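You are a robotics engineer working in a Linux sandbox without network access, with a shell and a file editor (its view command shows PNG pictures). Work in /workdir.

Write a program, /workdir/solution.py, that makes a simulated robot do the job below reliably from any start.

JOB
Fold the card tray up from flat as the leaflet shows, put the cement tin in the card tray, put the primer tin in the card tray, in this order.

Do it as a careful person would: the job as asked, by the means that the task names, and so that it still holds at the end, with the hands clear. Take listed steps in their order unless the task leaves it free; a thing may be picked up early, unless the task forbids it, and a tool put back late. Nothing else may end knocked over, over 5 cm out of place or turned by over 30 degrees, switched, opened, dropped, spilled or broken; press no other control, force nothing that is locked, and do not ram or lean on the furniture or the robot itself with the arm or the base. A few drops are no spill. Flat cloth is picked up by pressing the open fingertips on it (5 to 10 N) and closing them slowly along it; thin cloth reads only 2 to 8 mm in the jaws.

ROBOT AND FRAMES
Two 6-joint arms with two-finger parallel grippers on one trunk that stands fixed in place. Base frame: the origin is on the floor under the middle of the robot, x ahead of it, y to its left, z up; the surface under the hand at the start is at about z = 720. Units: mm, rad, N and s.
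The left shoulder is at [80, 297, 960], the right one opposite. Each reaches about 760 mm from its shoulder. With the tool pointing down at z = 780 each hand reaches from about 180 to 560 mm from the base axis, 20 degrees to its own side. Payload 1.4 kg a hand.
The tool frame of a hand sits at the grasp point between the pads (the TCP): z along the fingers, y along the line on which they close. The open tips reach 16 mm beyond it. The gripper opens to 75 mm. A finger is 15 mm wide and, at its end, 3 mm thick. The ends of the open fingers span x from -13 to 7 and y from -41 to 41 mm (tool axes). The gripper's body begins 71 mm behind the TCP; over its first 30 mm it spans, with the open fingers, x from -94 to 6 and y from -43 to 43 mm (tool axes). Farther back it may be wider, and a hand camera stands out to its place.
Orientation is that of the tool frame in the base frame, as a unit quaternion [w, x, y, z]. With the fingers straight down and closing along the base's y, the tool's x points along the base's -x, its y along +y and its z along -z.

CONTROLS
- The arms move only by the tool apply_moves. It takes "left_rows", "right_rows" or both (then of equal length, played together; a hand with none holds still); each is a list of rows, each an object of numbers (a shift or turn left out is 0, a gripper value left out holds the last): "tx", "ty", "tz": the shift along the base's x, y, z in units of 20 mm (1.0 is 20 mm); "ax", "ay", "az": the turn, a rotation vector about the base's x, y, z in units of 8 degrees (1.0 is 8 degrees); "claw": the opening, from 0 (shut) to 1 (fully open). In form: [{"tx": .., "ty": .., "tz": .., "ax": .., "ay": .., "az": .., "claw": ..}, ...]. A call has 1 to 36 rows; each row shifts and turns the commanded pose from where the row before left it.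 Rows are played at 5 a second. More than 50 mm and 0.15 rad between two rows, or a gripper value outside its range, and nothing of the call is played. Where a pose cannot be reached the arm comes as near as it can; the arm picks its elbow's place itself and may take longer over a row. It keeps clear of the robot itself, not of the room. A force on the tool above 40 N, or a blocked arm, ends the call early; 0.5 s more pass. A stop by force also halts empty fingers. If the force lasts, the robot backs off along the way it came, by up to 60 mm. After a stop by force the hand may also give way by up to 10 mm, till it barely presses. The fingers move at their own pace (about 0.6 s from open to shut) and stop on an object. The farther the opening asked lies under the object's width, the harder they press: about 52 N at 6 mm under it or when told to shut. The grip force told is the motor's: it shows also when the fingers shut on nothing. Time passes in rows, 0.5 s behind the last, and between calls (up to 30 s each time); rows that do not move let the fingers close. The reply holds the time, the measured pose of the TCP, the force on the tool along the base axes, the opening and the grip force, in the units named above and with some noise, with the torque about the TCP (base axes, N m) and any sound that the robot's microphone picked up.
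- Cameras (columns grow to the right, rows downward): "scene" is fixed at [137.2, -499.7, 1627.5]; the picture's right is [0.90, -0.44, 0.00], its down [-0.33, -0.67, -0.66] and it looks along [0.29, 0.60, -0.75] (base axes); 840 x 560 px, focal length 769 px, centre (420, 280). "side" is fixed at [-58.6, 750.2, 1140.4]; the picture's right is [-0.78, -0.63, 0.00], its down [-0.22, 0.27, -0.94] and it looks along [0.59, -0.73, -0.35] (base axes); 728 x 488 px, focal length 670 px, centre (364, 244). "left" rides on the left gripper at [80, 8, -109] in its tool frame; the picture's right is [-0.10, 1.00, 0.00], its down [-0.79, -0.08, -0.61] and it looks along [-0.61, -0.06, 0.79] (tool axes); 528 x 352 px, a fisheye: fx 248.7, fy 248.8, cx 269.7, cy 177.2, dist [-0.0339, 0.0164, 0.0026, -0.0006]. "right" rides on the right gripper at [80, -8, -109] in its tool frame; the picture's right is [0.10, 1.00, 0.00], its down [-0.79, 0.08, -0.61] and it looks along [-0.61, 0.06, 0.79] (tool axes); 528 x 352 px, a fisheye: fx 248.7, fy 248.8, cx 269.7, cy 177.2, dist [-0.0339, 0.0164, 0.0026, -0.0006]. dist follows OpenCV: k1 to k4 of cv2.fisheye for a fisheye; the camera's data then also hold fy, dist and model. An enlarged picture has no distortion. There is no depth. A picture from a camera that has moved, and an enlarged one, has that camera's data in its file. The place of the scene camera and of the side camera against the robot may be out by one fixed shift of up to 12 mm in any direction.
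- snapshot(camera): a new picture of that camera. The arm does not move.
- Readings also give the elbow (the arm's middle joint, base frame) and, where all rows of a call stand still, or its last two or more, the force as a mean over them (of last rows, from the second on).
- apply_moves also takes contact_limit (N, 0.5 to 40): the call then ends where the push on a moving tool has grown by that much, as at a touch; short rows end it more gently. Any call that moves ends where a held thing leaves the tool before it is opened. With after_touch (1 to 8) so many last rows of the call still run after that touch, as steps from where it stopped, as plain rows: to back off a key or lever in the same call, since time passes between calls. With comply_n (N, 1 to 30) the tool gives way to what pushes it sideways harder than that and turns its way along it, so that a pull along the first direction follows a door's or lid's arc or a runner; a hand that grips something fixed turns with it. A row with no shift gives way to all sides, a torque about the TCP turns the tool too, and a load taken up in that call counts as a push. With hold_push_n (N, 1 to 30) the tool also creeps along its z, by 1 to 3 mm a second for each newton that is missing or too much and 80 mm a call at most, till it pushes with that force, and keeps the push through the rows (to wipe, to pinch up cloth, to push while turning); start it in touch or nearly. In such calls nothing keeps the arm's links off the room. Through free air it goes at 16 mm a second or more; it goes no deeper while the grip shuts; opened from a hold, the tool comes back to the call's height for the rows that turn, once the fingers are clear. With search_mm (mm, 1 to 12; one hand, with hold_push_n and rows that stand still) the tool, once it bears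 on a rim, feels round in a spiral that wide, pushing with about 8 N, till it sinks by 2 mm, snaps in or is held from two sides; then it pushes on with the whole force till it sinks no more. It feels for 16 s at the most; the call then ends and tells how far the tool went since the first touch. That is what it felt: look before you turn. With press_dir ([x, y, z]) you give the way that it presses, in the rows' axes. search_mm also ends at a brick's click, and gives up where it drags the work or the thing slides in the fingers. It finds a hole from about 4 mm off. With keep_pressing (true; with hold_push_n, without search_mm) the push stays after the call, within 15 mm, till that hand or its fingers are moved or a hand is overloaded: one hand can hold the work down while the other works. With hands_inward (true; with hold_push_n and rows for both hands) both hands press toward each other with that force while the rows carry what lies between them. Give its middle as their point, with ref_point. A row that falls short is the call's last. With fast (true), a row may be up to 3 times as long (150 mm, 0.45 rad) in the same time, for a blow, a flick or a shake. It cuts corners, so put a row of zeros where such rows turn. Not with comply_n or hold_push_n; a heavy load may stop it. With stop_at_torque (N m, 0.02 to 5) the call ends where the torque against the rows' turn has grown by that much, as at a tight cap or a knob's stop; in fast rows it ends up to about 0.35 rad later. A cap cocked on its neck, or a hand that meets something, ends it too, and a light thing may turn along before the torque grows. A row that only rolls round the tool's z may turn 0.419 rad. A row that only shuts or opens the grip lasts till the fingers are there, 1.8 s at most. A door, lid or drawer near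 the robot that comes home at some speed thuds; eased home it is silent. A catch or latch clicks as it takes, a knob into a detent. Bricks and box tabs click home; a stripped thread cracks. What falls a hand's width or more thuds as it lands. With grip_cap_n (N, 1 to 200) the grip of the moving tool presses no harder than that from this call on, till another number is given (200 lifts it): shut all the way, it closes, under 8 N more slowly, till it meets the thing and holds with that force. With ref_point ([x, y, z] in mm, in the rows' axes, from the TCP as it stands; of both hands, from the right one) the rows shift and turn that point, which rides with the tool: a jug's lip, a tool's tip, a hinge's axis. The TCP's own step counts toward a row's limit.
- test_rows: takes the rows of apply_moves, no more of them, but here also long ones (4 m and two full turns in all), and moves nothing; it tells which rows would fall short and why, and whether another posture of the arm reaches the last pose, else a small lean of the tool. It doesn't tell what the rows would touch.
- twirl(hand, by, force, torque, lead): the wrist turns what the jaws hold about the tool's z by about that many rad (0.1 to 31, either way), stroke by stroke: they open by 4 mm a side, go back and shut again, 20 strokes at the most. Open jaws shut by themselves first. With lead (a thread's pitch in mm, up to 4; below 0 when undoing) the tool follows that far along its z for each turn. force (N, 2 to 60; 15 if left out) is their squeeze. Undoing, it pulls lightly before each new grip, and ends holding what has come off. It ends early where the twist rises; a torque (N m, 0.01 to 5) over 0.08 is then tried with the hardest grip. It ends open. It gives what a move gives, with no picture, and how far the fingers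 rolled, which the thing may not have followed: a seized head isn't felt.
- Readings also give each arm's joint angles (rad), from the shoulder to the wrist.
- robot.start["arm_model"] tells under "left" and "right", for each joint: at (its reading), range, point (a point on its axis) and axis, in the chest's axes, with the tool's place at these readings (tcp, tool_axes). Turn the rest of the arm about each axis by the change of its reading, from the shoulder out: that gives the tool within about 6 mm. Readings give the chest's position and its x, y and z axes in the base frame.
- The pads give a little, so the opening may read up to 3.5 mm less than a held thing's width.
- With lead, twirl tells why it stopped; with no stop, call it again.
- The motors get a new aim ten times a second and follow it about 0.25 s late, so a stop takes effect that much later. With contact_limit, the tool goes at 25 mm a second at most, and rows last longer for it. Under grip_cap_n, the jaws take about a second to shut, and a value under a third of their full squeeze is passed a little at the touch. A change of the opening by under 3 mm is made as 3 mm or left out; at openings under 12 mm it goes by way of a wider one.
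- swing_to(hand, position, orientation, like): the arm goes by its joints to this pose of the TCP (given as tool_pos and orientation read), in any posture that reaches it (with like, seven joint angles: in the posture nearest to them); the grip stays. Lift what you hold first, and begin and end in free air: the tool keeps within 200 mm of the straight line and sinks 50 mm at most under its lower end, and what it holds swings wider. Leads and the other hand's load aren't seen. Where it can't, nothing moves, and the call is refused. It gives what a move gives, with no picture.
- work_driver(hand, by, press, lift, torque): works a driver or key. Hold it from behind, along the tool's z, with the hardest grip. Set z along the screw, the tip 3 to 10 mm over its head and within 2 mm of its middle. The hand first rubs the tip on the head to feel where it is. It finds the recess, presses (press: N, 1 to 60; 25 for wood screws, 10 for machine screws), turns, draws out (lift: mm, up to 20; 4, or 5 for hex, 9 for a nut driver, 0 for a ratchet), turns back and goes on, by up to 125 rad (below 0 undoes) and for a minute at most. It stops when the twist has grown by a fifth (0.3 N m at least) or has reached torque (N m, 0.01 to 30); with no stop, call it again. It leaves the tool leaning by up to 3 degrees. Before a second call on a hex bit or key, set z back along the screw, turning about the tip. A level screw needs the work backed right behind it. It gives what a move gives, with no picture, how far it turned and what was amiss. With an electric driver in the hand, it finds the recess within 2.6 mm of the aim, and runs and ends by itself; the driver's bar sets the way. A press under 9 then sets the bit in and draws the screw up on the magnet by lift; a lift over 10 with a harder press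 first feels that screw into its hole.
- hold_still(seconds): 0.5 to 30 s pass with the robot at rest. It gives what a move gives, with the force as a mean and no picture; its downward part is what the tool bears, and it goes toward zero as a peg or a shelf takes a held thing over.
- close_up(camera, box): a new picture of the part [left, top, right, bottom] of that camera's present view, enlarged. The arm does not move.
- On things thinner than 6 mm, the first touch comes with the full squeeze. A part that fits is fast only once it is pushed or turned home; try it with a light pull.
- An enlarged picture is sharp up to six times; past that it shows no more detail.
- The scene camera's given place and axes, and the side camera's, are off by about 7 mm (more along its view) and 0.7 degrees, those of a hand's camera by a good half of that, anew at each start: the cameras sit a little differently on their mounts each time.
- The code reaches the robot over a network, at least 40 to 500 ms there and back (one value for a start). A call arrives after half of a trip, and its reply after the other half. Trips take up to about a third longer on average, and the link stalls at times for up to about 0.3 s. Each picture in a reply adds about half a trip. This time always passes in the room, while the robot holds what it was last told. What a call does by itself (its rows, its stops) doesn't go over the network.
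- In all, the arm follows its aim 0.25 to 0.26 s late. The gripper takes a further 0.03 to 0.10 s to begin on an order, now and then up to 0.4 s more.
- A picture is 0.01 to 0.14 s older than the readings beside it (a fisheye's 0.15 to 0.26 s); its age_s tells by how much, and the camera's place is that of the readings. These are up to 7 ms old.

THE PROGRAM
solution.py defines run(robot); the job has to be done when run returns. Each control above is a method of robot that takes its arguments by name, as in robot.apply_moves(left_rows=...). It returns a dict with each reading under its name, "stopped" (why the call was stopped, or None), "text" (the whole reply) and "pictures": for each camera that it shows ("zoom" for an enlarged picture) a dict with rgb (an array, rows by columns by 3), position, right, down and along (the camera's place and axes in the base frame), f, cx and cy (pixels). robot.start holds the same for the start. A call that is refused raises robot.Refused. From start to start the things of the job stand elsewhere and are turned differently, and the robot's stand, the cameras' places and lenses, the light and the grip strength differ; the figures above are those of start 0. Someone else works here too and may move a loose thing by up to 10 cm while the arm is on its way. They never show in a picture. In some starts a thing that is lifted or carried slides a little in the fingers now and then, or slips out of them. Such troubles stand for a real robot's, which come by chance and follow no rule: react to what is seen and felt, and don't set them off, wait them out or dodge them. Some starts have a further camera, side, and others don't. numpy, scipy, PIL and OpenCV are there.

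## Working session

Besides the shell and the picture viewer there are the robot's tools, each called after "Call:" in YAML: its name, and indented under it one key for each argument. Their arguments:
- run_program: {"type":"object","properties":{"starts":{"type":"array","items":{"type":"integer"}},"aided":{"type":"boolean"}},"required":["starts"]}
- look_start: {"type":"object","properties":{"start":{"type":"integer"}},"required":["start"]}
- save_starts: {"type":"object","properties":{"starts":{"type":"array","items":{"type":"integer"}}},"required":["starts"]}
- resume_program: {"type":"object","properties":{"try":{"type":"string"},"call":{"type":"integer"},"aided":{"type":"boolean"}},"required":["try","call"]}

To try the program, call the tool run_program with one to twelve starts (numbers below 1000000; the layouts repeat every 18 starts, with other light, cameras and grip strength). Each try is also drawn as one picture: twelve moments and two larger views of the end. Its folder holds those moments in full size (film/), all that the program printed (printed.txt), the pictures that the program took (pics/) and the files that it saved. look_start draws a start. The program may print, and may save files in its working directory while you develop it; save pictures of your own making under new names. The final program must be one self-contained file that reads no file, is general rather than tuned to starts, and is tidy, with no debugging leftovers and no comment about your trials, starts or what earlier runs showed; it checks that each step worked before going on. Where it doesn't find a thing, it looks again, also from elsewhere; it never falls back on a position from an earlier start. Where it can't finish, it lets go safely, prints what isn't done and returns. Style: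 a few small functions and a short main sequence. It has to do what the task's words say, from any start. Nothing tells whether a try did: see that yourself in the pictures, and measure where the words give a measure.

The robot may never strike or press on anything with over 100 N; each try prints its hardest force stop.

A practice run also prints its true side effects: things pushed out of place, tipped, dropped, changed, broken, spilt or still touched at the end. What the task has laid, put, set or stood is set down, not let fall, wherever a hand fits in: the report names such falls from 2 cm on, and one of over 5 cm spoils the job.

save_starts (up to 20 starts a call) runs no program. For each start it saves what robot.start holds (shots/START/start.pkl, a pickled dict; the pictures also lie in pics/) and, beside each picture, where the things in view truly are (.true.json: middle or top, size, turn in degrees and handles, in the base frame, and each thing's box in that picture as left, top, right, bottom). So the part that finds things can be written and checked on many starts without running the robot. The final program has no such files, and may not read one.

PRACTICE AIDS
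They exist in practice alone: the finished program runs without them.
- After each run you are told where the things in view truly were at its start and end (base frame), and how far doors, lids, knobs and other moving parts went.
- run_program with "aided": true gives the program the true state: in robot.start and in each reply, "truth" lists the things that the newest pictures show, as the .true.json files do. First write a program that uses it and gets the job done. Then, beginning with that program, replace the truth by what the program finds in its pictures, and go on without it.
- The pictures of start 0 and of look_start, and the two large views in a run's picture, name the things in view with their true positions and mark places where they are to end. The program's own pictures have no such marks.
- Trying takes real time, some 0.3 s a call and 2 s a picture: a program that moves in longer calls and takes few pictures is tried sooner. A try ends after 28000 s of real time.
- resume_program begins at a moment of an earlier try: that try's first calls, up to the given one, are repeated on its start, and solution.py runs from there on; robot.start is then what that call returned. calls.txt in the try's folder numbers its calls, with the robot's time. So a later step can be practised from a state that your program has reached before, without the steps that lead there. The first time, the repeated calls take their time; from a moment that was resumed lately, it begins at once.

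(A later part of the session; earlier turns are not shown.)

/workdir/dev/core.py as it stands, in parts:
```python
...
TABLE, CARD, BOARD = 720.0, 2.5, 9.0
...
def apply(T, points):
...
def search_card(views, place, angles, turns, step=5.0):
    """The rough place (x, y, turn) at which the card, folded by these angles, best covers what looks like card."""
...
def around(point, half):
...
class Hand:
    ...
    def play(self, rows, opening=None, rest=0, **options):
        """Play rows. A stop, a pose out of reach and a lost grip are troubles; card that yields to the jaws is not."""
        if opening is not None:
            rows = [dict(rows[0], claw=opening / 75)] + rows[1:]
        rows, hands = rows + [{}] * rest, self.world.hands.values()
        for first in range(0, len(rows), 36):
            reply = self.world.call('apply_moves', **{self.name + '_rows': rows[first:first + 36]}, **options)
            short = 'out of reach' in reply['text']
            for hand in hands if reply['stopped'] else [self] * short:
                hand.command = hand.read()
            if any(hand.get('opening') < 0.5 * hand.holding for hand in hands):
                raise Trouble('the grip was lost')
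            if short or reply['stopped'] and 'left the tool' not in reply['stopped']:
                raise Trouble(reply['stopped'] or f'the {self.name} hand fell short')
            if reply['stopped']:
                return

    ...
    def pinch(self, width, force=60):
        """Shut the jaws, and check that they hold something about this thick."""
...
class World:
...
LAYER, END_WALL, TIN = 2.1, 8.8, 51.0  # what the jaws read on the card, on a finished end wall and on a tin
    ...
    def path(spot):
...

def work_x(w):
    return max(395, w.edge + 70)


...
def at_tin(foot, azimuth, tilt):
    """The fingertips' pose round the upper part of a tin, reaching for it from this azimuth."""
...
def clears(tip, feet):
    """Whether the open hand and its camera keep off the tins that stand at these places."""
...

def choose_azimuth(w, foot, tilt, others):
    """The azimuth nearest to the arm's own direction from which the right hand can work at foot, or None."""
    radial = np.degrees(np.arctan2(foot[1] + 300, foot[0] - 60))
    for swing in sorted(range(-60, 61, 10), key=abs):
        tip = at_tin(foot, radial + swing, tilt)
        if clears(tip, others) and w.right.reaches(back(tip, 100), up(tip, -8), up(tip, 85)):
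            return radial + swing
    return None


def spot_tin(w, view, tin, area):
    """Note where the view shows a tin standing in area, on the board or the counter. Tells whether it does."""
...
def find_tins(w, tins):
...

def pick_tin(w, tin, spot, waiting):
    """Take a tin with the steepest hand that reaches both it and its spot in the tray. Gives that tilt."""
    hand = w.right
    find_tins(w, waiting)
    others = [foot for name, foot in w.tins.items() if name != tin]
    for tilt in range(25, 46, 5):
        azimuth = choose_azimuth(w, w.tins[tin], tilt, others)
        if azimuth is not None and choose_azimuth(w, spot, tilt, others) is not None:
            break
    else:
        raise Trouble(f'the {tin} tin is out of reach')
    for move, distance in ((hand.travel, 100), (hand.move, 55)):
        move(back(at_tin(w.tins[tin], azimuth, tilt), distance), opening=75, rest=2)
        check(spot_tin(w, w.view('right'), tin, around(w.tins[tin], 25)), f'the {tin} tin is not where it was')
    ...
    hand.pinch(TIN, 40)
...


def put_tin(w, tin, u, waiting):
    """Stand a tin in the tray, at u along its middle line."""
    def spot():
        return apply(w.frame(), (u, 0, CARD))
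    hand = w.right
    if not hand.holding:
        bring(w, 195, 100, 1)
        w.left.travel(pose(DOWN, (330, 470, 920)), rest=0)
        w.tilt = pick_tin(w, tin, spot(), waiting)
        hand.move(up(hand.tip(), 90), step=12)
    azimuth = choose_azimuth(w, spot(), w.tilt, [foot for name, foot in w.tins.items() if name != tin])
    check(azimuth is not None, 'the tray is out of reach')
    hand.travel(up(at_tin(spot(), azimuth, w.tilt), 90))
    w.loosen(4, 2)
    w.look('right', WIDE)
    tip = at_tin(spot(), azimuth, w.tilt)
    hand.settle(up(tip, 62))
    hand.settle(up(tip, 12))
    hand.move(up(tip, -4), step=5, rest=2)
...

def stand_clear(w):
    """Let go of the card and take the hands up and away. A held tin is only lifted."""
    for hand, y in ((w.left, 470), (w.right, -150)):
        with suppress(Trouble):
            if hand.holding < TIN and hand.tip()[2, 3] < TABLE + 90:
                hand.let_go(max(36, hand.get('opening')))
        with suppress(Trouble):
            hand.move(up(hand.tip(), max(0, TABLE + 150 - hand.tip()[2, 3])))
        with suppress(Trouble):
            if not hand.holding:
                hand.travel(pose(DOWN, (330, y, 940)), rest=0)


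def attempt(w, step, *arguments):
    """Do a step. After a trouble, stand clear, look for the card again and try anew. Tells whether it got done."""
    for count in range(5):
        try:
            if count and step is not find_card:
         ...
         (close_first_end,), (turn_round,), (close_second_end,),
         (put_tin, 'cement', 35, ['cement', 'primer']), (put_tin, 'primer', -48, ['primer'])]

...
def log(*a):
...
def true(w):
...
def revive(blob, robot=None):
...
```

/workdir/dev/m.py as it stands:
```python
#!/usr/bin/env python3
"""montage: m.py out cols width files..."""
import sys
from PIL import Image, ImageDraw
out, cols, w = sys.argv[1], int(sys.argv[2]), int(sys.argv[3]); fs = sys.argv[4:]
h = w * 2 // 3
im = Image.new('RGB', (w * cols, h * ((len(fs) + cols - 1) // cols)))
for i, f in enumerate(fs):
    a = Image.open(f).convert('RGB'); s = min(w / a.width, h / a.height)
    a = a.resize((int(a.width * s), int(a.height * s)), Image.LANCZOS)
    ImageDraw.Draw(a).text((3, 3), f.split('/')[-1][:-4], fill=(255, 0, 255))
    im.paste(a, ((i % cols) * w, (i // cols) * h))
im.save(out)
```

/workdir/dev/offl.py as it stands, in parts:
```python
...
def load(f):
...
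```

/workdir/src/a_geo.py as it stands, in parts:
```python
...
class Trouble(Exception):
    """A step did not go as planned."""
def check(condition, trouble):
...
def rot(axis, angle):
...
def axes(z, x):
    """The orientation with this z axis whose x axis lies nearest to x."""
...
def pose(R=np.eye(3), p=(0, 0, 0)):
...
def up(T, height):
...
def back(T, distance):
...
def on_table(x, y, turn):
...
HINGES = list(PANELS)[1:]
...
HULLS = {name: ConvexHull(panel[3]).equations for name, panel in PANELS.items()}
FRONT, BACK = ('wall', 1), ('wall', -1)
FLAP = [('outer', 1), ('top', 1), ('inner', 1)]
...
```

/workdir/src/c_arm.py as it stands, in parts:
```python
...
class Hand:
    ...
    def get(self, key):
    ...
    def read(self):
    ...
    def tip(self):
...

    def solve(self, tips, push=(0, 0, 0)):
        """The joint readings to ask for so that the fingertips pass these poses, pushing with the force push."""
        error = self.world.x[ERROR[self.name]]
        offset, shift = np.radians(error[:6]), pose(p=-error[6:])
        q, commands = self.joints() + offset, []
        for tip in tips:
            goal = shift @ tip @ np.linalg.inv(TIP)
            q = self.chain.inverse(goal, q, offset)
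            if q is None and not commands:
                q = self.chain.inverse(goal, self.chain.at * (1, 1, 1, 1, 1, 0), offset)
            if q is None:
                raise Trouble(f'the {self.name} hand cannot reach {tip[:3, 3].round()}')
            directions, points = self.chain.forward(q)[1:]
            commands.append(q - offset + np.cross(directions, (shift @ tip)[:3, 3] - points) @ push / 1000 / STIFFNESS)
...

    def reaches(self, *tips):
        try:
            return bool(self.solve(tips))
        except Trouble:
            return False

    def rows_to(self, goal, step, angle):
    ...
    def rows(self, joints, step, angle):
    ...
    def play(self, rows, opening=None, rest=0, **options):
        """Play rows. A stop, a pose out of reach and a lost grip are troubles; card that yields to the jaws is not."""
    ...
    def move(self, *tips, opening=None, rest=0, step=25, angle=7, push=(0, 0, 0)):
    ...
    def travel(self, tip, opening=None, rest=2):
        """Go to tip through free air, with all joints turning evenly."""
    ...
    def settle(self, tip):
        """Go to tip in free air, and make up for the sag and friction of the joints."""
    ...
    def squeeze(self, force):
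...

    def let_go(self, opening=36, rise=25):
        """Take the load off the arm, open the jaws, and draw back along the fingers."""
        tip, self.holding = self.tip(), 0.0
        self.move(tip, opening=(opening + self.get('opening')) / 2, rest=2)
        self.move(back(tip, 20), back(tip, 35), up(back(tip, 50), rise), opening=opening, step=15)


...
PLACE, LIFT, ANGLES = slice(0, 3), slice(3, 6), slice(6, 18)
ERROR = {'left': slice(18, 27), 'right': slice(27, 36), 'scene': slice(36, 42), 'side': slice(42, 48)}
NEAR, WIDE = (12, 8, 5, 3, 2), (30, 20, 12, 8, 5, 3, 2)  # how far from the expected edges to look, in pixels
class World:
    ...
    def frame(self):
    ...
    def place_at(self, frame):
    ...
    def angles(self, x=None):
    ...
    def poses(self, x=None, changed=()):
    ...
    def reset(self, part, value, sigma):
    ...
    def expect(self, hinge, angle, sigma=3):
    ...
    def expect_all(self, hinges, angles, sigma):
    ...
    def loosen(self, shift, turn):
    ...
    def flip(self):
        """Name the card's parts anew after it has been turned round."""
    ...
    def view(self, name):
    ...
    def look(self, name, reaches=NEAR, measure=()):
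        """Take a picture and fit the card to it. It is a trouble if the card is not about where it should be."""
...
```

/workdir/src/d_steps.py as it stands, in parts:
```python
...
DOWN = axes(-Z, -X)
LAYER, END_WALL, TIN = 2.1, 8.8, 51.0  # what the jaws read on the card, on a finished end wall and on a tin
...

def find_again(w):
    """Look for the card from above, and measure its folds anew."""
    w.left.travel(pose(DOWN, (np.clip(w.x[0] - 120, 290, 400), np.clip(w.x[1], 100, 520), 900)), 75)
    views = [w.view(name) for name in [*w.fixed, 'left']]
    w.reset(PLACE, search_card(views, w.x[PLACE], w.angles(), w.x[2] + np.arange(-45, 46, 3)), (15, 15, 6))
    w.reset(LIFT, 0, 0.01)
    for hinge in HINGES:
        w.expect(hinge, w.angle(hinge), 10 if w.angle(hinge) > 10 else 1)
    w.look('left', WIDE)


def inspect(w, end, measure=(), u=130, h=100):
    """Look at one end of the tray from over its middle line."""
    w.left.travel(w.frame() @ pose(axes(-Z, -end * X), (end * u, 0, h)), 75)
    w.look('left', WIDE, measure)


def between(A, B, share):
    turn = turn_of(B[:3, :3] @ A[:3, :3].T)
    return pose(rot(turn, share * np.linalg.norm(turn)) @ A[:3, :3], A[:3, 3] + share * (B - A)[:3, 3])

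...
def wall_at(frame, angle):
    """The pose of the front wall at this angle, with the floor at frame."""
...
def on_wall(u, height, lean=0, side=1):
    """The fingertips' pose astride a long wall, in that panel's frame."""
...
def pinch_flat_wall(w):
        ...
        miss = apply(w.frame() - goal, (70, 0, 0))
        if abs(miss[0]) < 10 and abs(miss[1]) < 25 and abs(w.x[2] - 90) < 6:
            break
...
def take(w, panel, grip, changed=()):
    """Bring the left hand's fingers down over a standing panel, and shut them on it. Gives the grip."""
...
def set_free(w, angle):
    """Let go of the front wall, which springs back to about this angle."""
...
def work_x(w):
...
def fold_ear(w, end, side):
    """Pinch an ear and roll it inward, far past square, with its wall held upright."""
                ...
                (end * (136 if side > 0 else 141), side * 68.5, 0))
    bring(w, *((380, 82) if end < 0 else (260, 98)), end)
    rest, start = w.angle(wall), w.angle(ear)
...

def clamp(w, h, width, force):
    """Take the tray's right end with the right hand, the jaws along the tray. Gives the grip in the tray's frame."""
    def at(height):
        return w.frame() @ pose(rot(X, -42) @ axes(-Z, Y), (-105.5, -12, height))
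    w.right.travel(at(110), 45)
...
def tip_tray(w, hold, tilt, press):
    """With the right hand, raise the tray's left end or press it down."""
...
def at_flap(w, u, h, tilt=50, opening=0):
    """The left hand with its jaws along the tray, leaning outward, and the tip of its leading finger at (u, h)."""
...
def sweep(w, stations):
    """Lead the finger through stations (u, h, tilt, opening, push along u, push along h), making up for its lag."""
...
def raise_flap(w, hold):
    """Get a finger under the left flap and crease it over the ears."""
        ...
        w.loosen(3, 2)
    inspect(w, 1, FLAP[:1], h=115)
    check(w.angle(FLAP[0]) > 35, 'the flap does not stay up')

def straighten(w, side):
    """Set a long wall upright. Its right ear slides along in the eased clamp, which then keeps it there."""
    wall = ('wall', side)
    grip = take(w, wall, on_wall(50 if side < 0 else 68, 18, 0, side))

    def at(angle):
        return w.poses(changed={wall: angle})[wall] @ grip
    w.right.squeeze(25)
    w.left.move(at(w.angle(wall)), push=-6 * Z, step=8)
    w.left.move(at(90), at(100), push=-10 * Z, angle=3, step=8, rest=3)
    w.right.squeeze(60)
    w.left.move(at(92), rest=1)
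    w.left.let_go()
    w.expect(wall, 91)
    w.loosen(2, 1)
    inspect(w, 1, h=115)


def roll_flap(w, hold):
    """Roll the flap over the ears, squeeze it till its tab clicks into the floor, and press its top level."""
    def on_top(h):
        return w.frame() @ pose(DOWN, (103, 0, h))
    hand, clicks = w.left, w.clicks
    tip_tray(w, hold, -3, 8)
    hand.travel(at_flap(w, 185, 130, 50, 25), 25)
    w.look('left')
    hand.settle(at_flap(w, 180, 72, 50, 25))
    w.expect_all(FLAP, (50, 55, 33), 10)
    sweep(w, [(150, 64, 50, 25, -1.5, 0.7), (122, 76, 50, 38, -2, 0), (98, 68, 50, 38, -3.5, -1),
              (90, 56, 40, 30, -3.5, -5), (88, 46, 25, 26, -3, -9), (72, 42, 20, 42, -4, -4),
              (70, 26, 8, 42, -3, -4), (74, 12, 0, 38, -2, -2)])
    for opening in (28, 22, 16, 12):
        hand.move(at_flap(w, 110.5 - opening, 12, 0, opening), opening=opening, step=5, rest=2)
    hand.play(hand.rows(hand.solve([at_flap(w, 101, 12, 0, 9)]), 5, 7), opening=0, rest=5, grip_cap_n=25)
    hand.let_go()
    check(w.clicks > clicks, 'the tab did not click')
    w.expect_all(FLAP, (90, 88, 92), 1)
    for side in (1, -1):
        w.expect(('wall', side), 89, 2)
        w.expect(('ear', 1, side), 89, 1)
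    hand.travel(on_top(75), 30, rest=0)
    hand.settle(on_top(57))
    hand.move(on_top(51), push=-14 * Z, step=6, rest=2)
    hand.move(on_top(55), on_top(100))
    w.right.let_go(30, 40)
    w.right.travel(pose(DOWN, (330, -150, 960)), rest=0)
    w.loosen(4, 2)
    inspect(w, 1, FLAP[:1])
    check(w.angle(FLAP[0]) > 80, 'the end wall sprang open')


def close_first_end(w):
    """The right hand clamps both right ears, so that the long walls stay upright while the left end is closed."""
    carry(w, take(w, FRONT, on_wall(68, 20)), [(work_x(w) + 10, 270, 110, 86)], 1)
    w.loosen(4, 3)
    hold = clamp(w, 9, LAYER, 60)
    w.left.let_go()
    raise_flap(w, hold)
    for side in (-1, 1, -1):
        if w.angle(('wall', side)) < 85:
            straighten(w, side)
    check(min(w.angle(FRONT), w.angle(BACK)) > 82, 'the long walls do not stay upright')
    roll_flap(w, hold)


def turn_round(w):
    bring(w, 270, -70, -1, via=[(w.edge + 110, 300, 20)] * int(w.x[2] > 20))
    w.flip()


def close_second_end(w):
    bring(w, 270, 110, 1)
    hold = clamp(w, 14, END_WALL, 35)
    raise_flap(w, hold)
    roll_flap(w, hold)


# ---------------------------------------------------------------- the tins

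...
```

```bash
cd /workdir && cp -r src src_ctx6 && python3 - <<'E'
import re
def sub(path, old, new):
    s = open(path).read(); assert s.count(old) == 1, (path, old[:60], s.count(old)); open(path, 'w').write(s.replace(old, new))
def func(path, name, new):
    s = open(path).read()
    m = re.search(r'^def %s\(.*?(?=^\S)' % name, s + '\n#', re.S | re.M); assert m, name
    open(path, 'w').write(s[:m.start()] + (new.strip('\n') + '\n\n\n' if new else '') + s[m.end():])
open('dev/ed.py','w').write('''import re
A, B, C, D, H = ('/workdir/src/%s.py' % n for n in ('a_geo', 'b_vis', 'c_arm', 'd_steps', 'hooks'))
def sub(path, old, new):
    s = open(path).read(); assert s.count(old) == 1, (path, old[:60], s.count(old)); open(path, 'w').write(s.replace(old, new))
def func(path, name, new):
    s = open(path).read()
    m = re.search(r'^def %s\\(.*?(?=^[^\\s])' % name, s + '\\n#', re.S | re.M); assert m, name
    open(path, 'w').write(s[:m.start()] + (new.strip('\\n') + '\\n\\n\\n' if new else '') + s[m.end():])
''')
C, D = 'src/c_arm.py', 'src/d_steps.py'
sub(C, '''    def solve(self, tips, push=(0, 0, 0)):
        """The joint readings to ask for so that the fingertips pass these poses, pushing with the force push."""
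        error = self.world.x[ERROR[self.name]]
''', '''    def follow(self, tips, push=(0, 0, 0)):
        """The joint readings to ask for so that the fingertips pass these poses, as far as they are in reach."""
        error = self.world.x[ERROR[self.name]]
''')
sub(C, '''            if q is None:
                raise Trouble(f'the {self.name} hand cannot reach {tip[:3, 3].round()}')
''', '''            if q is None:
                break
''')
sub(C, '''    def reaches(self, *tips):
        try:
            return bool(self.solve(tips))
        except Trouble:
            return False
''', '''    def solve(self, tips, push=(0, 0, 0)):
        commands = self.follow(tips, push)
        if len(commands) < len(tips):
            raise Trouble(f'the {self.name} hand cannot reach {tips[len(commands)][:3, 3].round()}')
        return commands

    def reaches(self, *tips):
        return len(self.follow(tips)) == len(tips)
''')
sub(C, '''    def let_go(self, opening=36, rise=25):
        """Take the load off the arm, open the jaws, and draw back along the fingers."""
        tip, self.holding = self.tip(), 0.0
        self.move(tip, opening=(opening + self.get('opening')) / 2, rest=2)
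        self.move(back(tip, 20), back(tip, 35), up(back(tip, 50), rise), opening=opening, step=15)
''', '''    def let_go(self, opening=36, rise=25, slant=0.0):
        """Take the load off the arm, open the jaws, and draw back along the fingers or aslant."""
        tip, self.holding = self.tip(), 0.0
        self.move(tip, opening=(opening + self.get('opening')) / 2, rest=2)
        near, mid, far = (tip @ pose(p=(-slant * d, 0, -d)) for d in (20, 35, 50))
        self.move(near, mid, up(far, rise), opening=opening, step=15)
''')
func(D, 'find_again', '''
def find_again(w):
    """Look for the card from above, and measure its folds anew."""
    w.left.travel(pose(DOWN, (np.clip(w.x[0] - 120, 290, 400), np.clip(w.x[1], 100, 520), 900)), 75)
    views = [w.view(name) for name in [*w.fixed, 'left']]
    w.reset(LIFT, 0, 0.01)
    for hinge in HINGES:
        rest = 70 if hinge in WALLS and not (closed(w, 1) or closed(w, -1)) else 90
        w.expect(hinge, min(w.angle(hinge), rest), 5 if w.angle(hinge) > 10 else 1)
    w.reset(PLACE, search_card(views, w.x[PLACE], w.angles(), w.x[2] + np.arange(-45, 46, 3)), (12, 12, 5))
    w.look('left', WIDE)
    if max(w.angle(FRONT), w.angle(BACK)) > 10:
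        for end in (-1, 1):
            if not closed(w, end):
                inspect(w, end, [*FLAP[:end > 0], *WALLS, ('ear', end, 1), ('ear', end, -1)])


def closed(w, end):
    return w.angle(('outer', end)) > 80
''')
func(D, 'inspect', '''
def inspect(w, end, measure=(), u=130, h=100):
    """Look at one end of the tray from over its middle line, or from as near there as the arm gets."""
    tips = [pose(p=-nearer * X) @ w.frame() @ pose(rot(Z, swing) @ axes(-Z, -end * X), (end * u, 0, h))
            for swing in (0, 20, -20, 45, -45, 90, -90) for nearer in (0, 40, 80)]
    w.left.travel(next(filter(w.left.reaches, tips), tips[0]), 75)
    w.look('left', WIDE, measure)
''')
sub(D, 'abs(w.x[2] - 90) < 6', 'abs(w.x[2] - 90) < 14')
func(D, 'carry', '''
def route(w, stations):
    """The way from where the card is through stations (x, y, turn, the front wall's angle), in small turns."""
    way = [np.r_[w.x[PLACE], w.angle(FRONT)]]
    for station in np.array(stations, float):
        way += list(np.linspace(way[-1], station, 2 + int(np.abs(station - way[-1])[2:].max() / 7.5))[1:])
    return way[1:]


def grips_along(way, grip):
    return [wall_at(on_table(x, y, turn), angle) @ grip for x, y, turn, angle in way]


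def carry(w, grip, stations, press):
    """Lead the held front wall through stations, pressing the card on the counter."""
    try:
        w.left.move(*grips_along(route(w, stations), grip), step=15, angle=7.9, rest=1, push=-press * Z)
    finally:
        wall = w.left.tip() @ np.linalg.inv(grip)
        w.expect(FRONT, np.degrees(np.arctan2(wall[2, 1], wall[2, 2])))
        w.place_at(wall @ np.linalg.inv(wall_at(np.eye(4), w.angle(FRONT))))
''')
func(D, 'bring', '''
def bring(w, y, turn, end):
    """Slide the tray by its front wall to a place along the counter, taking a new grip where the wrist runs out."""
    def reach(grip):
        return len(w.left.follow([back(w.poses()[FRONT] @ grip, 65), *grips_along(way, grip)])) - 1
    for _ in range(3):
        if np.linalg.norm(w.x[:2] - (work_x(w), y)) < 25 and abs(w.x[2] - turn) < 7:
            return
        angle = w.angle(FRONT)
        way = route(w, [(work_x(w), y, turn, min(90, angle + 3))])
        grip = max(on_wall(0, 17), on_wall(0, 17) @ pose(rot(Z, 180)), key=reach)
        count = reach(grip) - (reach(grip) < len(way))
        check(count > 0, 'the tray is out of reach')
        carry(w, take(w, FRONT, grip), way[:count], 1)
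        set_free(w, angle)
        inspect(w, end)
''')
sub(D, "bring(w, *((380, 82) if end < 0 else (260, 98)), end)", "bring(w, *((380, 83) if end < 0 else (265, 99)), end)")
sub(D, "(-105.5, -12, height)", "(-105.5, -10, height)")
func(D, 'straighten', '''
def straighten(w, side):
    """Set a long wall upright. Its right ear slides along in the eased clamp, which then keeps it there."""
    wall = ('wall', side)
    grip = take(w, wall, on_wall(50 if side < 0 else 68, 18, 0, side))

    def at(angle):
        return w.poses(changed={wall: angle})[wall] @ grip
    w.right.squeeze(25)
    w.left.move(at(w.angle(wall)), push=-6 * Z, step=8)
    w.left.move(at(90), at(100), push=-10 * Z, angle=3, step=8, rest=3)
    w.right.squeeze(60)
    w.left.move(at(92), rest=1)
    w.left.let_go(slant=0.8 * (side > 0))
    w.expect(wall, 91)
    w.loosen(2, 1)
    inspect(w, 1, WALLS, h=115)
''')
func(D, 'roll_flap', '''
def roll_flap(w, hold):
    """Roll the flap over the ears and squeeze it, the finger sliding down it, till its tab clicks into the floor."""
    hand, clicks = w.left, w.clicks
    tip_tray(w, hold, -3, 8)
    hand.travel(at_flap(w, 185, 130, 50, 25), 25)
    w.look('left')
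    hand.settle(at_flap(w, 180, 72, 50, 25))
    w.expect_all(FLAP, (50, 55, 33), 10)
    sweep(w, [(150, 64, 50, 25, -1.5, 0.7), (122, 76, 50, 38, -2, 0), (98, 68, 50, 38, -3.5, -1)])
    for shift in (0, -3, 2):
        sweep(w, [(89 + shift, 56, 40, 31, -3.5, -5), (86 + shift, 44, 25, 30 - shift, -3, -8), (79, 36, 20, 35, -3, -6),
                  (80, 28, 12, 33, -2, -5), (85, 21, 6, 27, -1, -4), (90, 15, 0, 22, 0, -4), (95, 10, 0, 17, 0, -4)])
        hand.play(hand.rows(hand.solve([at_flap(w, 100, 6, 0, 11)], -3 * Z), 3, 7), opening=0, rest=4, grip_cap_n=25)
        if w.clicks > clicks:
            break
        hand.move(at_flap(w, 84, 12, 0, 30), opening=30, rest=1)
        hand.move(at_flap(w, 76, 40, 15, 38), at_flap(w, 84, 60, 35, 38), opening=38, step=8)
    hand.let_go()
    check(w.clicks > clicks, 'the tab did not click')
    w.expect_all(FLAP, (90, 88, 92), 1)
    w.expect_all([*WALLS, ('ear', 1, 1), ('ear', 1, -1)], [89] * 4, 1.5)


def finish_end(w):
    """Press the end wall's top level, let go of the tray, and see that the end stays closed."""
    def on_top(h):
        return w.frame() @ pose(DOWN, (103, 0, h))
    w.left.travel(on_top(75), 30, rest=0)
    w.left.settle(on_top(57))
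    w.left.move(on_top(51), push=-14 * Z, step=6, rest=2)
    w.left.move(on_top(55), on_top(100))
    w.right.let_go(30, 40)
    w.right.travel(pose(DOWN, (330, -150, 960)), rest=0)
    w.loosen(4, 2)
    inspect(w, 1, FLAP[:1])
    check(closed(w, 1), 'the end wall sprang open')
''')
func(D, 'close_first_end', '''
def close_first_end(w):
    """The right hand clamps both right ears, so that the long walls stay upright while the left end is closed."""
    fold_ears(w)
    bring(w, 265, 99, 1)
    grip = take(w, FRONT, on_wall(68, 20))
    carry(w, grip, [(work_x(w) + 10, 270, 110, 80)], 1)
    carry(w, grip, [(*w.x[PLACE], 90)], 5)
    w.loosen(4, 3)
    hold = clamp(w, 12, LAYER, 60)
    w.left.let_go(slant=0.8)
    raise_flap(w, hold)
    for side in (-1, 1, -1, 1):
        if w.angle(('wall', side)) < 85:
            straighten(w, side)
    check(min(w.angle(FRONT), w.angle(BACK)) > 82, 'the long walls do not stay upright')
    roll_flap(w, hold)
    finish_end(w)
''')
sub(D, "inspect(w, 1, FLAP[:1], h=115)", "inspect(w, 1, [FLAP[0], *WALLS], h=115)")
sub(D, "def clamp(w, h", '''def fold_ears(w):
    for end in (-1, 1):
        for side in (-1, 1):
            if w.angle(('ear', end, side)) < 70:
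                fold_ear(w, end, side)


def clamp(w, h''')
func(D, 'turn_round', '''
def turn_round(w):
    bring(w, 270, -70, -1)
    w.flip()
''')
func(D, 'close_second_end', '''
def close_second_end(w):
    bring(w, 270, 110, 1)
    hold = clamp(w, 14, END_WALL, 35)
    raise_flap(w, hold)
    roll_flap(w, hold)
    finish_end(w)
''')
sub('src/a_geo.py', "FRONT, BACK = ('wall', 1), ('wall', -1)", "FRONT, BACK = WALLS = ('wall', 1), ('wall', -1)")
E
./build.sh -c runs/048_start17/ck10.pkl 'ONCE=True; VERBOSE=True'
```

```text
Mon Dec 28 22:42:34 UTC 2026
```

Call:
resume_program:
  try: "048_start17"
  call: 450
  aided: true

```text
start 17: the program ran to its end; ended at 732 s after 23 calls; force stops 0; side effects: stock tin is still touched; picture: runs/050_start17/film.png
truly, at the start (base frame, mm): card tray middle [421.0, 262.0, 721.0], turned -91.0 degrees; cement tin middle [475.0, -132.0, 764.0], turned 69.0 degrees; card tray inside top [425.0, 262.0, 723.0], turned -91.0 degrees; primer tin middle [382.0, -96.0, 764.0], turned 69.0 degrees; blue t-shirt middle [463.0, -406.0, 765.0], its own corners (two of the hem, then the upper outer ends) [[563.0, -450.0, 722.0], [530.0, -431.0, 721.0], [560.0, -366.0, 750.0], [560.0, -381.0, 724.0]], the middle of its top edge [405.0, -384.0, 798.0], 12% lying open; card tray front wall middle [345.0, 263.0, 721.0], turned to -0.0 degrees (shut 90.0, open 0.0); card tray right front ear middle [345.0, 136.0, 721.0], turned to 0.0 degrees (shut 90.0, open 0.0); card tray right outer wall middle [419.0, 129.0, 721.0], turned to 0.0 degrees (shut 90.0, open 0.0); card tray right wall top middle [418.0, 102.0, 721.0], turned to -0.0 degrees (shut 90.0, open 0.0); card tray left front ear middle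 [349.0, 390.0, 721.0], turned to 0.0 degrees (shut 90.0, open 0.0); card tray right inner wall middle [418.0, 75.0, 721.0], turned to -0.0 degrees (shut 90.0, open 0.0); card tray back wall middle [497.0, 260.0, 721.0], turned to -0.0 degrees (shut 90.0, open 0.0); card tray right back ear middle [493.0, 133.0, 721.0], turned to 0.0 degrees (shut 90.0, open 0.0); card tray left outer wall middle [423.0, 394.0, 721.0], turned to 0.0 degrees (shut 90.0, open 0.0); card tray left wall top middle [424.0, 421.0, 721.0], turned to -0.0 degrees (shut 90.0, open 0.0); card tray left back ear middle [497.0, 387.0, 721.0], turned to 0.0 degrees (shut 90.0, open 0.0)
truly, at the end (base frame, mm): card tray middle [392.0, 192.0, 721.0], turned -80.0 degrees; cement tin middle [473.0, -134.0, 843.0], turned 69.0 degrees; card tray inside top [396.0, 192.0, 723.0], turned -80.0 degrees; primer tin middle [382.0, -96.0, 764.0], turned 69.0 degrees; tin board middle [429.0, -114.0, 724.0], turned 69.0 degrees; card tray left wall top middle [374.0, 295.0, 769.0], turned to 91.9 degrees (shut 90.0, open 0.0); card tray right wall top middle [411.0, 88.0, 769.0], turned to 91.9 degrees (shut 90.0, open 0.0); card tray right outer wall middle [411.0, 85.0, 746.0], turned to 89.4 degrees (shut 90.0, open 0.0); card tray right back ear middle [440.0, 93.0, 744.0], turned to 89.4 degrees (shut 90.0, open 0.0); card tray right inner wall middle [410.0, 92.0, 746.0], turned to 87.2 degrees (shut 90.0, open 0.0); card tray left outer wall middle [374.0, 299.0, 746.0], turned to 89.4 degrees (shut 90.0, open 0.0); card tray left inner wall middle [375.0, 292.0, 746.0], turned to 87.2 degrees (shut 90.0, open 0.0); card tray left back ear middle [403.0, 300.0, 744.0], turned to 89.4 degrees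 (shut 90.0, open 0.0); blue t-shirt middle [463.0, -406.0, 765.0], its own corners (two of the hem, then the upper outer ends) [[563.0, -450.0, 722.0], [530.0, -431.0, 721.0], [560.0, -366.0, 750.0], [560.0, -381.0, 724.0]], the middle of its top edge [405.0, -384.0, 798.0], 12% lying open; card tray front wall middle [342.0, 183.0, 746.0], turned to 89.8 degrees (shut 90.0, open 0.0); card tray back wall middle [443.0, 201.0, 746.0], turned to 89.3 degrees (shut 90.0, open 0.0)
truly, parts that move: card tray front wall turns from 90 (shut) to 0 (open) degrees: -0 at the start, -0 to 89.8 on the way, 89.8 at the end; card tray right front ear turns from 90 (shut) to 0 (open) degrees: 0 at the start, 0 to 89.4 on the way, 89.4 at the end; card tray right outer wall turns from 90 (shut) to 0 (open) degrees: 0 at the start, 0 to 89.4 on the way, 89.4 at the end; card tray right wall top turns from 90 (shut) to 0 (open) degrees: -0 at the start, -0 to 91.9 on the way, 91.9 at the end; card tray left front ear turns from 90 (shut) to 0 (open) degrees: 0 at the start, 0 to 89.4 on the way, 89.4 at the end; card tray right inner wall turns from 90 (shut) to 0 (open) degrees: -0 at the start, -0 to 87.2 on the way, 87.2 at the end; card tray back wall turns from 90 (shut) to 0 (open) degrees: -0 at the start, -0 to 89.3 on the way, 89.3 at the end; card tray right back ear turns from 90 (shut) to 0 (open) degrees: 0 at the start, 0 to 89.4 on the way, 89.4 at the end
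the right hand cannot reach [396. 241. 842.]
put_tin cement 35 FAILED call 473 732s [392 192 721] -80.0 t0 bw=89 fw=89 lbe=89 lfe=89 liw=87 low=89 lwt=91 rbe=89 rfe=89 riw=87 row=89 rwt=91
```

```bash
cd /workdir && cut -c1-170 runs/050_start17/log.txt; ls runs/050_start17/pics; python3 dev/m.py /tmp/m.png 2 640 $(ls runs/050_start17/pics/*right.png | tail -4)
```

```text
===== put_tin ('cement', 35, ['cement', 'primer'])
451 696s l 27 [40] -> [ 1. 53. 82.] [  0.   0. -57.] F [-0.  0.  1.] o 40.0 
452 LOOK l  agree 0.87 cpu 0.2 [395.6 267.  112.8] w+=90 w-=90 e++=89 e+-=89 o+=90 t+=88 i+=92 e-+=89 e--=89 o-=89 t-=88 i-=92 | true [390 261 721] -68.0 t0 bw=89 fw=89 l
453 697s l 4  -> [-1. 51. 27.] [  0.  -0. -57.] F [ 1. -1.  1.] o 40.0 
454 698s l 2  -> [ 0. 51. 16.] [  0.  -1. -57.] F [ 2. -1. -0.] o 40.0 
455 699s l 2  -> [ 0. 51. 17.] [  0.  -0. -57.] F [ 1.  0. -1.] o 40.0 
456 700s l 3 [0] -> [ 1. 52. 17.] [  0.  -0. -57.] F [ 0.  1. -0.] o 2.1 
457 702s l 6  -> [-53.  81.  17.] [  0.   0. -57.] F [-1.  1.  0.] o 2.1 
458 704s l 3 [19] -> [ 1. 53. 16.] [  0.   0. -57.] F [-0.  0. -0.] o 19.0 
459 706s l 7 [36] -> [ 2. 54. 88.] [  0.   1. -57.] F [ 0. -0. -2.] o 35.9 
460 712s l 27 [75] -> [130.   1.  98.] [  0.   0. -57.] F [ 1.  0. -1.] o 74.9 
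461 LOOK l  agree 0.94 cpu 0.3 [396.7 198.2 100.5] w+=89 w-=90 e++=89 e+-=89 o+=90 t+=88 i+=92 e-+=89 e--=89 o-=89 t-=88 i-=92 | true [392 192 721] -80.0 t0 bw=89 fw=89 l
462 717s l 21  -> [279.  17. 199.] [  0.   0. -57.] F [-3. -3. -1.] o 74.9 
463 718s r 3 [75] -> [-329.  128.  238.] [ -0.  -0. -57.] F [1. 0. 0.] o 74.6 
465 722s r 15 [75] -> [-344.   25.  110.] [  7. -32. -47.] F [ 0.  1. -0.] o 74.6 
467 724s r 4 [75] -> [-341.   -4.   74.] [  7. -32. -47.] F [-1. -0.  1.] o 74.6 
469 725s r 3  -> [-338.  -20.   54.] [  7. -32. -47.] F [-2.  0.  0.] o 74.6 
470 726s r 2  -> [-338.  -26.   57.] [  7. -32. -47.] F [-1.  1.  0.] o 74.6 
471 728s r 4  -> [-336.  -40.   31.] [  7. -32. -47.] F [-1. -1. -0.] o 74.6 
472 730s r 3 [0] -> [-334.  -43.   32.] [  7. -33. -47.] F [-1. -0.  0.] o 50.7 
473 732s r 8  -> [-336.  -40.  112.] [  7. -31. -48.] F [-1.  0. -4.] o 50.7 
501_left.json
501_left.png
503_left.json
503_left.png
512_left.json
512_left.png
515_right.json
515_right.png
517_right.json
517_right.png
519_right.json
519_right.png
```

View /tmp/m.png

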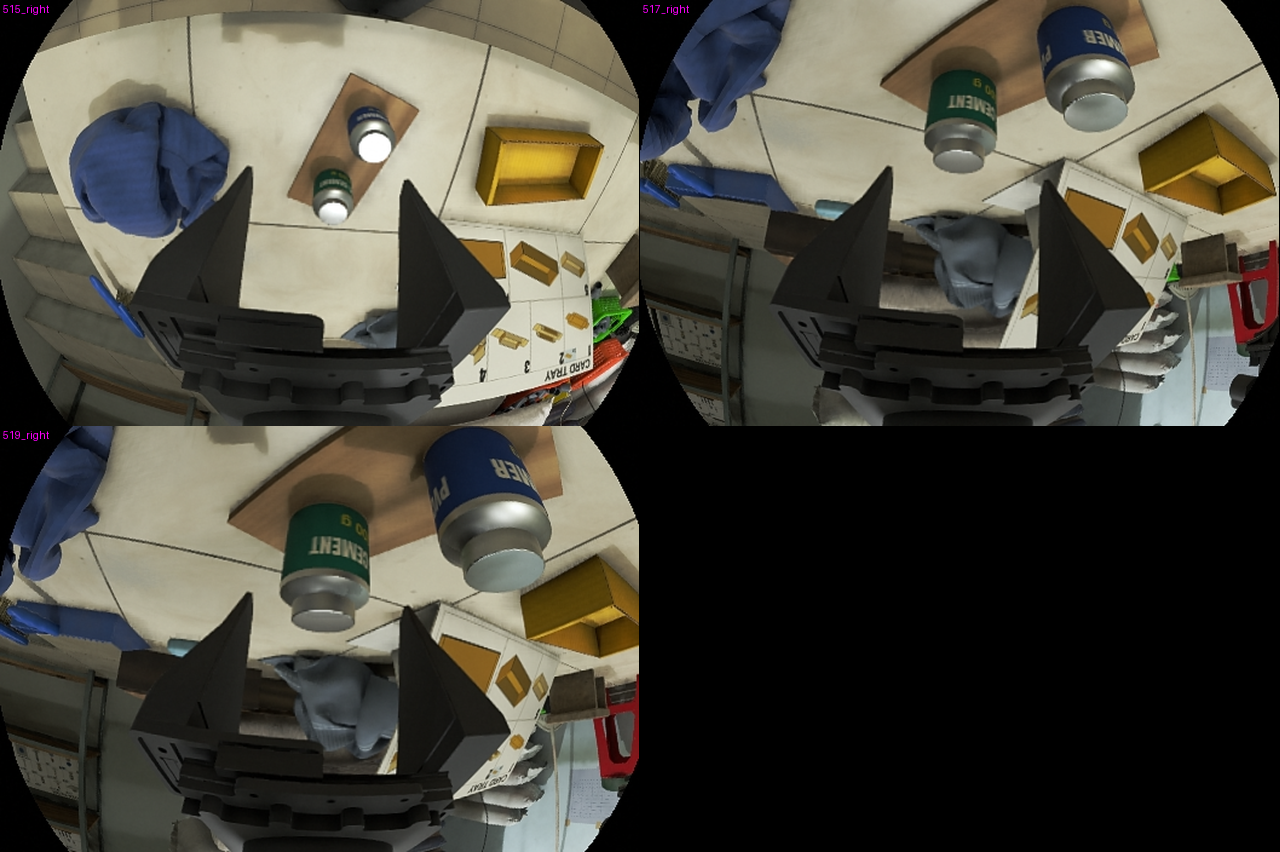

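```bash
cd /workdir && cat > dev/t_tins.py <<'E'
import sys, json; sys.path.insert(0,'dev')
from offl import *
import core
w = revive(open('runs/048_start17/ck10.pkl','rb').read())
w.x[ERROR['right']]=0
for tilt in (0,15,25,30,35,40,45,50):
    r=[max(d for d in range(400,760,5) if w.right.reaches(up(at_tin((60+d*.53,-300+d*.848,722.5),58,tilt),h))) for h in (-8,60,95)]
    print(tilt,r)
for s in range(18):
    T={}
    for f in glob.glob(f'shots/{s}/pics/*.true.json'):
        J=json.load(open(f)); J=J if isinstance(J,list) else J.get('things',J)
        for t in J: T[t['name']]=t
    g=lambda n: np.array(T[n].get('centre',T[n].get('middle'))) if n in T else None
    print(s, g('cement tin'), g('primer tin'), g('tin board'), T.get('tin board',{}).get('yaw'), g('leaflet'), g('card tray'), [n for n in T if 'card' not in n and 'tin' not in n and n!='leaflet'])
E
python3 dev/t_tins.py
```

```text
0 [480, 470, 455]
15 [545, 535, 525]
25 [590, 580, 575]
30 [615, 605, 595]
35 [635, 625, 620]
40 [655, 650, 640]
45 [675, 670, 665]
50 [690, 690, 685]
0 [ 449. -167.  764.] [446. -67. 764.] None None None [538. 239. 721.] ['blue t-shirt']
1 [ 460. -123.  764.] [371. -77. 764.] None None None [427. 320. 721.] ['blue t-shirt']
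2 [ 418. -167.  764.] [ 472. -251.  764.] [ 445. -209.  724.] -148.0 None [470. 183. 721.] ['blue t-shirt']
3 [ 521. -180.  764.] [ 453. -254.  764.] [ 487. -217.  724.] 138.0 None [515. 175. 721.] ['blue t-shirt']
4 [ 454. -227.  764.] [ 530. -161.  764.] None None None [406. 227. 721.] ['blue t-shirt']
5 [ 367. -176.  764.] [ 444. -112.  764.] None None None [393. 189. 721.] ['blue t-shirt']
6 [ 438. -319.  764.] [ 389. -232.  764.] [ 413. -275.  724.] 29.0 None [444.  86. 721.] ['blue t-shirt']
7 [ 504. -233.  764.] [ 408. -203.  764.] None None None [465. 178. 721.] ['blue t-shirt']
8 [ 503. -155.  764.] [ 597. -121.  764.] None None None [448. 215. 721.] ['blue t-shirt']
9 [475. -94. 764.] [ 375. -104.  764.] None None None [387. 292. 721.] ['blue t-shirt']
10 [ 565. -157.  764.] [ 466. -148.  764.] None None None [383. 128. 721.] ['blue t-shirt']
11 [520. -46. 764.] [614. -14. 764.] None None None [466. 311. 721.] ['blue t-shirt']
12 [ 483. -102.  764.] [526. -12. 764.] None None None [483. 283. 721.] ['blue t-shirt']
13 [483. -54. 764.] [573. -97. 764.] None None [650. 240. 853.] [442. 273. 721.] ['blue t-shirt']
14 [ 530. -112.  764.] [ 432. -128.  764.] None None None [377. 121. 721.] ['blue t-shirt']
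15 [346. -28. 764.] [445. -45. 764.] None None None [382. 384. 721.] ['blue t-shirt']
16 [ 533. -253.  764.] [ 440. -217.  764.] None None None [488. 136. 721.] []
17 [ 475. -132.  764.] [382. -96. 764.] None None None [421. 262. 721.] ['blue t-shirt']
```

```bash
cd /workdir && python3 - <<'E'
import sys; sys.path.insert(0,'dev')
from ed import *
sub(D, '''def bring(w, y, turn, end):''', '''def bring(w, y, turn, end, nearest=395):''')
sub(D, '''    def reach(grip):
        return len(w.left.follow(''', '''    def reach(grip):
        return len(w.left.follow(''')
sub(D, '''    for _ in range(3):
        if np.linalg.norm(w.x[:2] - (work_x(w), y)) < 25''', '''    x = work_x(w, nearest)
    for _ in range(3):
        if np.linalg.norm(w.x[:2] - (x, y)) < 25''')
sub(D, "route(w, [(work_x(w), y, turn, min", "route(w, [(x, y, turn, min")
sub(D, '''def work_x(w):
    return max(395, w.edge + 70)''', '''def work_x(w, nearest=395):
    return max(nearest, w.edge + 70)''')
func(D, 'choose_azimuth', '''
def choose_azimuth(w, foot, tilt, others, spare=0):
    """The azimuth nearest to the arm's own direction from which the right hand can work at foot, or None."""
    radial = np.degrees(np.arctan2(foot[1] + 300, foot[0] - 60))
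    for swing in sorted(range(-60, 61, 10), key=abs):
        tip = at_tin(foot, radial + swing, tilt)
        farther = pose(p=spare * rot(Z, radial) @ X) @ tip
        if clears(tip, others) and w.right.reaches(back(tip, 100), up(tip, -8), up(farther, 90)):
            return radial + swing
    return None
''')
func(D, 'pick_tin', '''
def pick_tin(w, tin, spot, others):
    """Take a tin with the steepest hand that reaches both it and its spot in the tray. Gives that tilt."""
    hand = w.right
    for tilt in range(25, 51, 5):
        azimuth = choose_azimuth(w, w.tins[tin], tilt, others, 8)
        if azimuth is not None and choose_azimuth(w, spot, tilt, others, 12) is not None:
            break
    else:
        raise Trouble(f'the {tin} tin is out of reach')
    for move, distance in ((hand.travel, 100), (hand.move, 55)):
        move(back(at_tin(w.tins[tin], azimuth, tilt), distance), opening=75, rest=2)
        check(spot_tin(w, w.view('right'), tin, around(w.tins[tin], 25)), f'the {tin} tin is not where it was')
    w.picked = at_tin(w.tins[tin], azimuth, tilt)
    hand.settle(back(w.picked, 30))
    hand.move(w.picked, step=10, rest=1)
    hand.pinch(TIN, 40)
    hand.move(up(w.picked, 90), step=12)
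    return tilt


def set_down(hand, tip):
    hand.settle(up(tip, 62))
    hand.settle(up(tip, 12))
    hand.move(up(tip, -4), step=5, rest=2)
    hand.let_go(68, 30)
    hand.move(up(back(tip, 70), 90), rest=2)
''')
func(D, 'put_tin', '''
def put_tin(w, tin, u, waiting):
    """Stand a tin in the tray, at u along its middle line."""
    def spot():
        return apply(w.frame(), (u, 0, CARD))
    bring(w, 188, 100, 1, nearest=345)
    w.left.travel(pose(DOWN, (330, 470, 920)), rest=0)
    find_tins(w, waiting)
    others = [foot for name, foot in w.tins.items() if name != tin]
    tilt = pick_tin(w, tin, spot(), others)
    azimuth = choose_azimuth(w, spot(), tilt, others)
    w.right.travel(up(at_tin(spot(), azimuth, tilt), 90))
    w.loosen(4, 2)
    w.look('right', WIDE)
    set_down(w.right, at_tin(spot(), azimuth, tilt))
    w.tins[tin], score = find_tin(w.view('right'), tin, around(spot(), 30), TABLE + CARD)
    check(score > 0.1, f'the {tin} tin is not seen standing in the tray')
''')
func(D, 'stand_clear', '''
def stand_clear(w):
    """Put a held tin back, let go of the card, and take the hands up and away."""
    with suppress(Trouble):
        if w.right.holding == TIN:
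            w.right.move(up(w.right.tip(), max(0, TABLE + 125 - w.right.tip()[2, 3])))
            w.right.travel(up(w.picked, 90))
            set_down(w.right, w.picked)
    for hand, y in ((w.left, 470), (w.right, -150)):
        with suppress(Trouble):
            if hand.tip()[2, 3] < TABLE + 90:
                hand.let_go(max(36, hand.get('opening') + 15))
        with suppress(Trouble):
            hand.move(up(hand.tip(), max(0, TABLE + 150 - hand.tip()[2, 3])))
        with suppress(Trouble):
            hand.travel(pose(DOWN, (330, y, 940)), rest=0)
''')
sub(D, "max(36, hand.get('opening') + 15)", "np.clip(hand.get('opening') + 15, 36, 75)")
sub(C, '''            if any(hand.get('opening') < 0.5 * hand.holding for hand in hands):
                raise Trouble('the grip was lost')
''', '''            for hand in hands:
                if hand.get('opening') < 0.5 * hand.holding:
                    hand.holding = 0.0
                    raise Trouble(f'the {hand.name} hand lost its grip')
''')
sub(D, "(put_tin, 'cement', 35, ['cement', 'primer']), (put_tin, 'primer', -48, ['primer'])", "(put_tin, 'cement', 30, ['cement', 'primer']), (put_tin, 'primer', -52, ['primer'])")
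sub(H, "def attempt(w, step", '''_find_tin = find_tin
def find_tin(view, tin, area, floor):
    r = _find_tin(view, tin, area, floor); log('   TIN', tin, floor, r[0], round(float(r[1]), 2)); return r
def attempt(w, step''')
E
./build.sh -c runs/048_start17/ck10.pkl 'ONCE=True; VERBOSE=True'
```

```text
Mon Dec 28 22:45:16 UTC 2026
```

Call:
resume_program:
  try: "048_start17"
  call: 450
  aided: true

```text
start 17: the program ran to its end; ended at 765 s after 45 calls; force stops 0; side effects: none; picture: runs/051_start17/film.png
truly, at the start (base frame, mm): card tray middle [421.0, 262.0, 721.0], turned -91.0 degrees; cement tin middle [475.0, -132.0, 764.0], turned 69.0 degrees; card tray inside top [425.0, 262.0, 723.0], turned -91.0 degrees; primer tin middle [382.0, -96.0, 764.0], turned 69.0 degrees; blue t-shirt middle [463.0, -406.0, 765.0], its own corners (two of the hem, then the upper outer ends) [[563.0, -450.0, 722.0], [530.0, -431.0, 721.0], [560.0, -366.0, 750.0], [560.0, -381.0, 724.0]], the middle of its top edge [405.0, -384.0, 798.0], 12% lying open; card tray front wall middle [345.0, 263.0, 721.0], turned to -0.0 degrees (shut 90.0, open 0.0); card tray right front ear middle [345.0, 136.0, 721.0], turned to 0.0 degrees (shut 90.0, open 0.0); card tray right outer wall middle [419.0, 129.0, 721.0], turned to 0.0 degrees (shut 90.0, open 0.0); card tray right wall top middle [418.0, 102.0, 721.0], turned to -0.0 degrees (shut 90.0, open 0.0); card tray left front ear middle [349.0, 390.0, 721.0], turned to 0.0 degrees (shut 90.0, open 0.0); card tray right inner wall middle [418.0, 75.0, 721.0], turned to -0.0 degrees (shut 90.0, open 0.0); card tray back wall middle [497.0, 260.0, 721.0], turned to -0.0 degrees (shut 90.0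, open 0.0); card tray right back ear middle [493.0, 133.0, 721.0], turned to 0.0 degrees (shut 90.0, open 0.0); card tray left outer wall middle [423.0, 394.0, 721.0], turned to 0.0 degrees (shut 90.0, open 0.0); card tray left wall top middle [424.0, 421.0, 721.0], turned to -0.0 degrees (shut 90.0, open 0.0); card tray left back ear middle [497.0, 387.0, 721.0], turned to 0.0 degrees (shut 90.0, open 0.0)
truly, at the end (base frame, mm): card tray middle [347.0, 184.0, 721.0], turned -80.0 degrees; cement tin middle [340.0, 208.0, 758.0], turned 108.0 degrees; card tray inside top [351.0, 184.0, 723.0], turned -80.0 degrees; primer tin middle [382.0, -96.0, 764.0], turned 69.0 degrees; blue t-shirt middle [463.0, -406.0, 765.0], its own corners (two of the hem, then the upper outer ends) [[563.0, -450.0, 722.0], [530.0, -431.0, 721.0], [560.0, -366.0, 750.0], [560.0, -381.0, 724.0]], the middle of its top edge [405.0, -384.0, 798.0], 12% lying open; card tray left wall top middle [329.0, 287.0, 769.0], turned to 91.9 degrees (shut 90.0, open 0.0); card tray left outer wall middle [328.0, 291.0, 746.0], turned to 89.4 degrees (shut 90.0, open 0.0); card tray left inner wall middle [330.0, 284.0, 746.0], turned to 87.2 degrees (shut 90.0, open 0.0); tin board middle [429.0, -114.0, 724.0], turned 69.0 degrees; card tray back wall middle [398.0, 193.0, 746.0], turned to 89.3 degrees (shut 90.0, open 0.0); card tray front wall middle [297.0, 175.0, 746.0], turned to 89.8 degrees (shut 90.0, open 0.0); dustpan middle [860.0, -450.0, 752.0], turned 10.0 degrees; blue soap bar middle [895.0, -212.0, 733.0], turned -80.0 degrees; leaflet middle [631.0, 233.0, 853.0], turned -92.0 degrees; card tray right wall top middle [366.0, 80.0, 769.0], turned to 91.9 degrees (shut 90.0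, open 0.0); card tray right inner wall middle [365.0, 84.0, 746.0], turned to 87.2 degrees (shut 90.0, open 0.0)
truly, parts that move: card tray front wall turns from 90 (shut) to 0 (open) degrees: -0 at the start, -0 to 89.8 on the way, 89.8 at the end; card tray right front ear turns from 90 (shut) to 0 (open) degrees: 0 at the start, 0 to 89.4 on the way, 89.4 at the end; card tray right outer wall turns from 90 (shut) to 0 (open) degrees: 0 at the start, 0 to 89.4 on the way, 89.4 at the end; card tray right wall top turns from 90 (shut) to 0 (open) degrees: -0 at the start, -0 to 91.9 on the way, 91.9 at the end; card tray left front ear turns from 90 (shut) to 0 (open) degrees: 0 at the start, 0 to 89.4 on the way, 89.4 at the end; card tray right inner wall turns from 90 (shut) to 0 (open) degrees: -0 at the start, -0 to 87.2 on the way, 87.2 at the end; card tray back wall turns from 90 (shut) to 0 (open) degrees: -0 at the start, -0 to 89.3 on the way, 89.3 at the end; card tray right back ear turns from 90 (shut) to 0 (open) degrees: 0 at the start, 0 to 89.4 on the way, 89.4 at the end
put_tin cement 30 ok call 484 748s [347 184 721] -80.0 t0 bw=89 fw=89 lbe=89 lfe=89 liw=87 low=89 lwt=91 rbe=89 rfe=89 riw=87 row=89 rwt=91
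the right jaws read 0.0 mm, not 51.0
put_tin primer -52 FAILED call 495 765s [347 184 721] -80.0 t0 bw=89 fw=89 lbe=89 lfe=89 liw=87 low=89 lwt=91 rbe=89 rfe=89 riw=87 row=89 rwt=91
```

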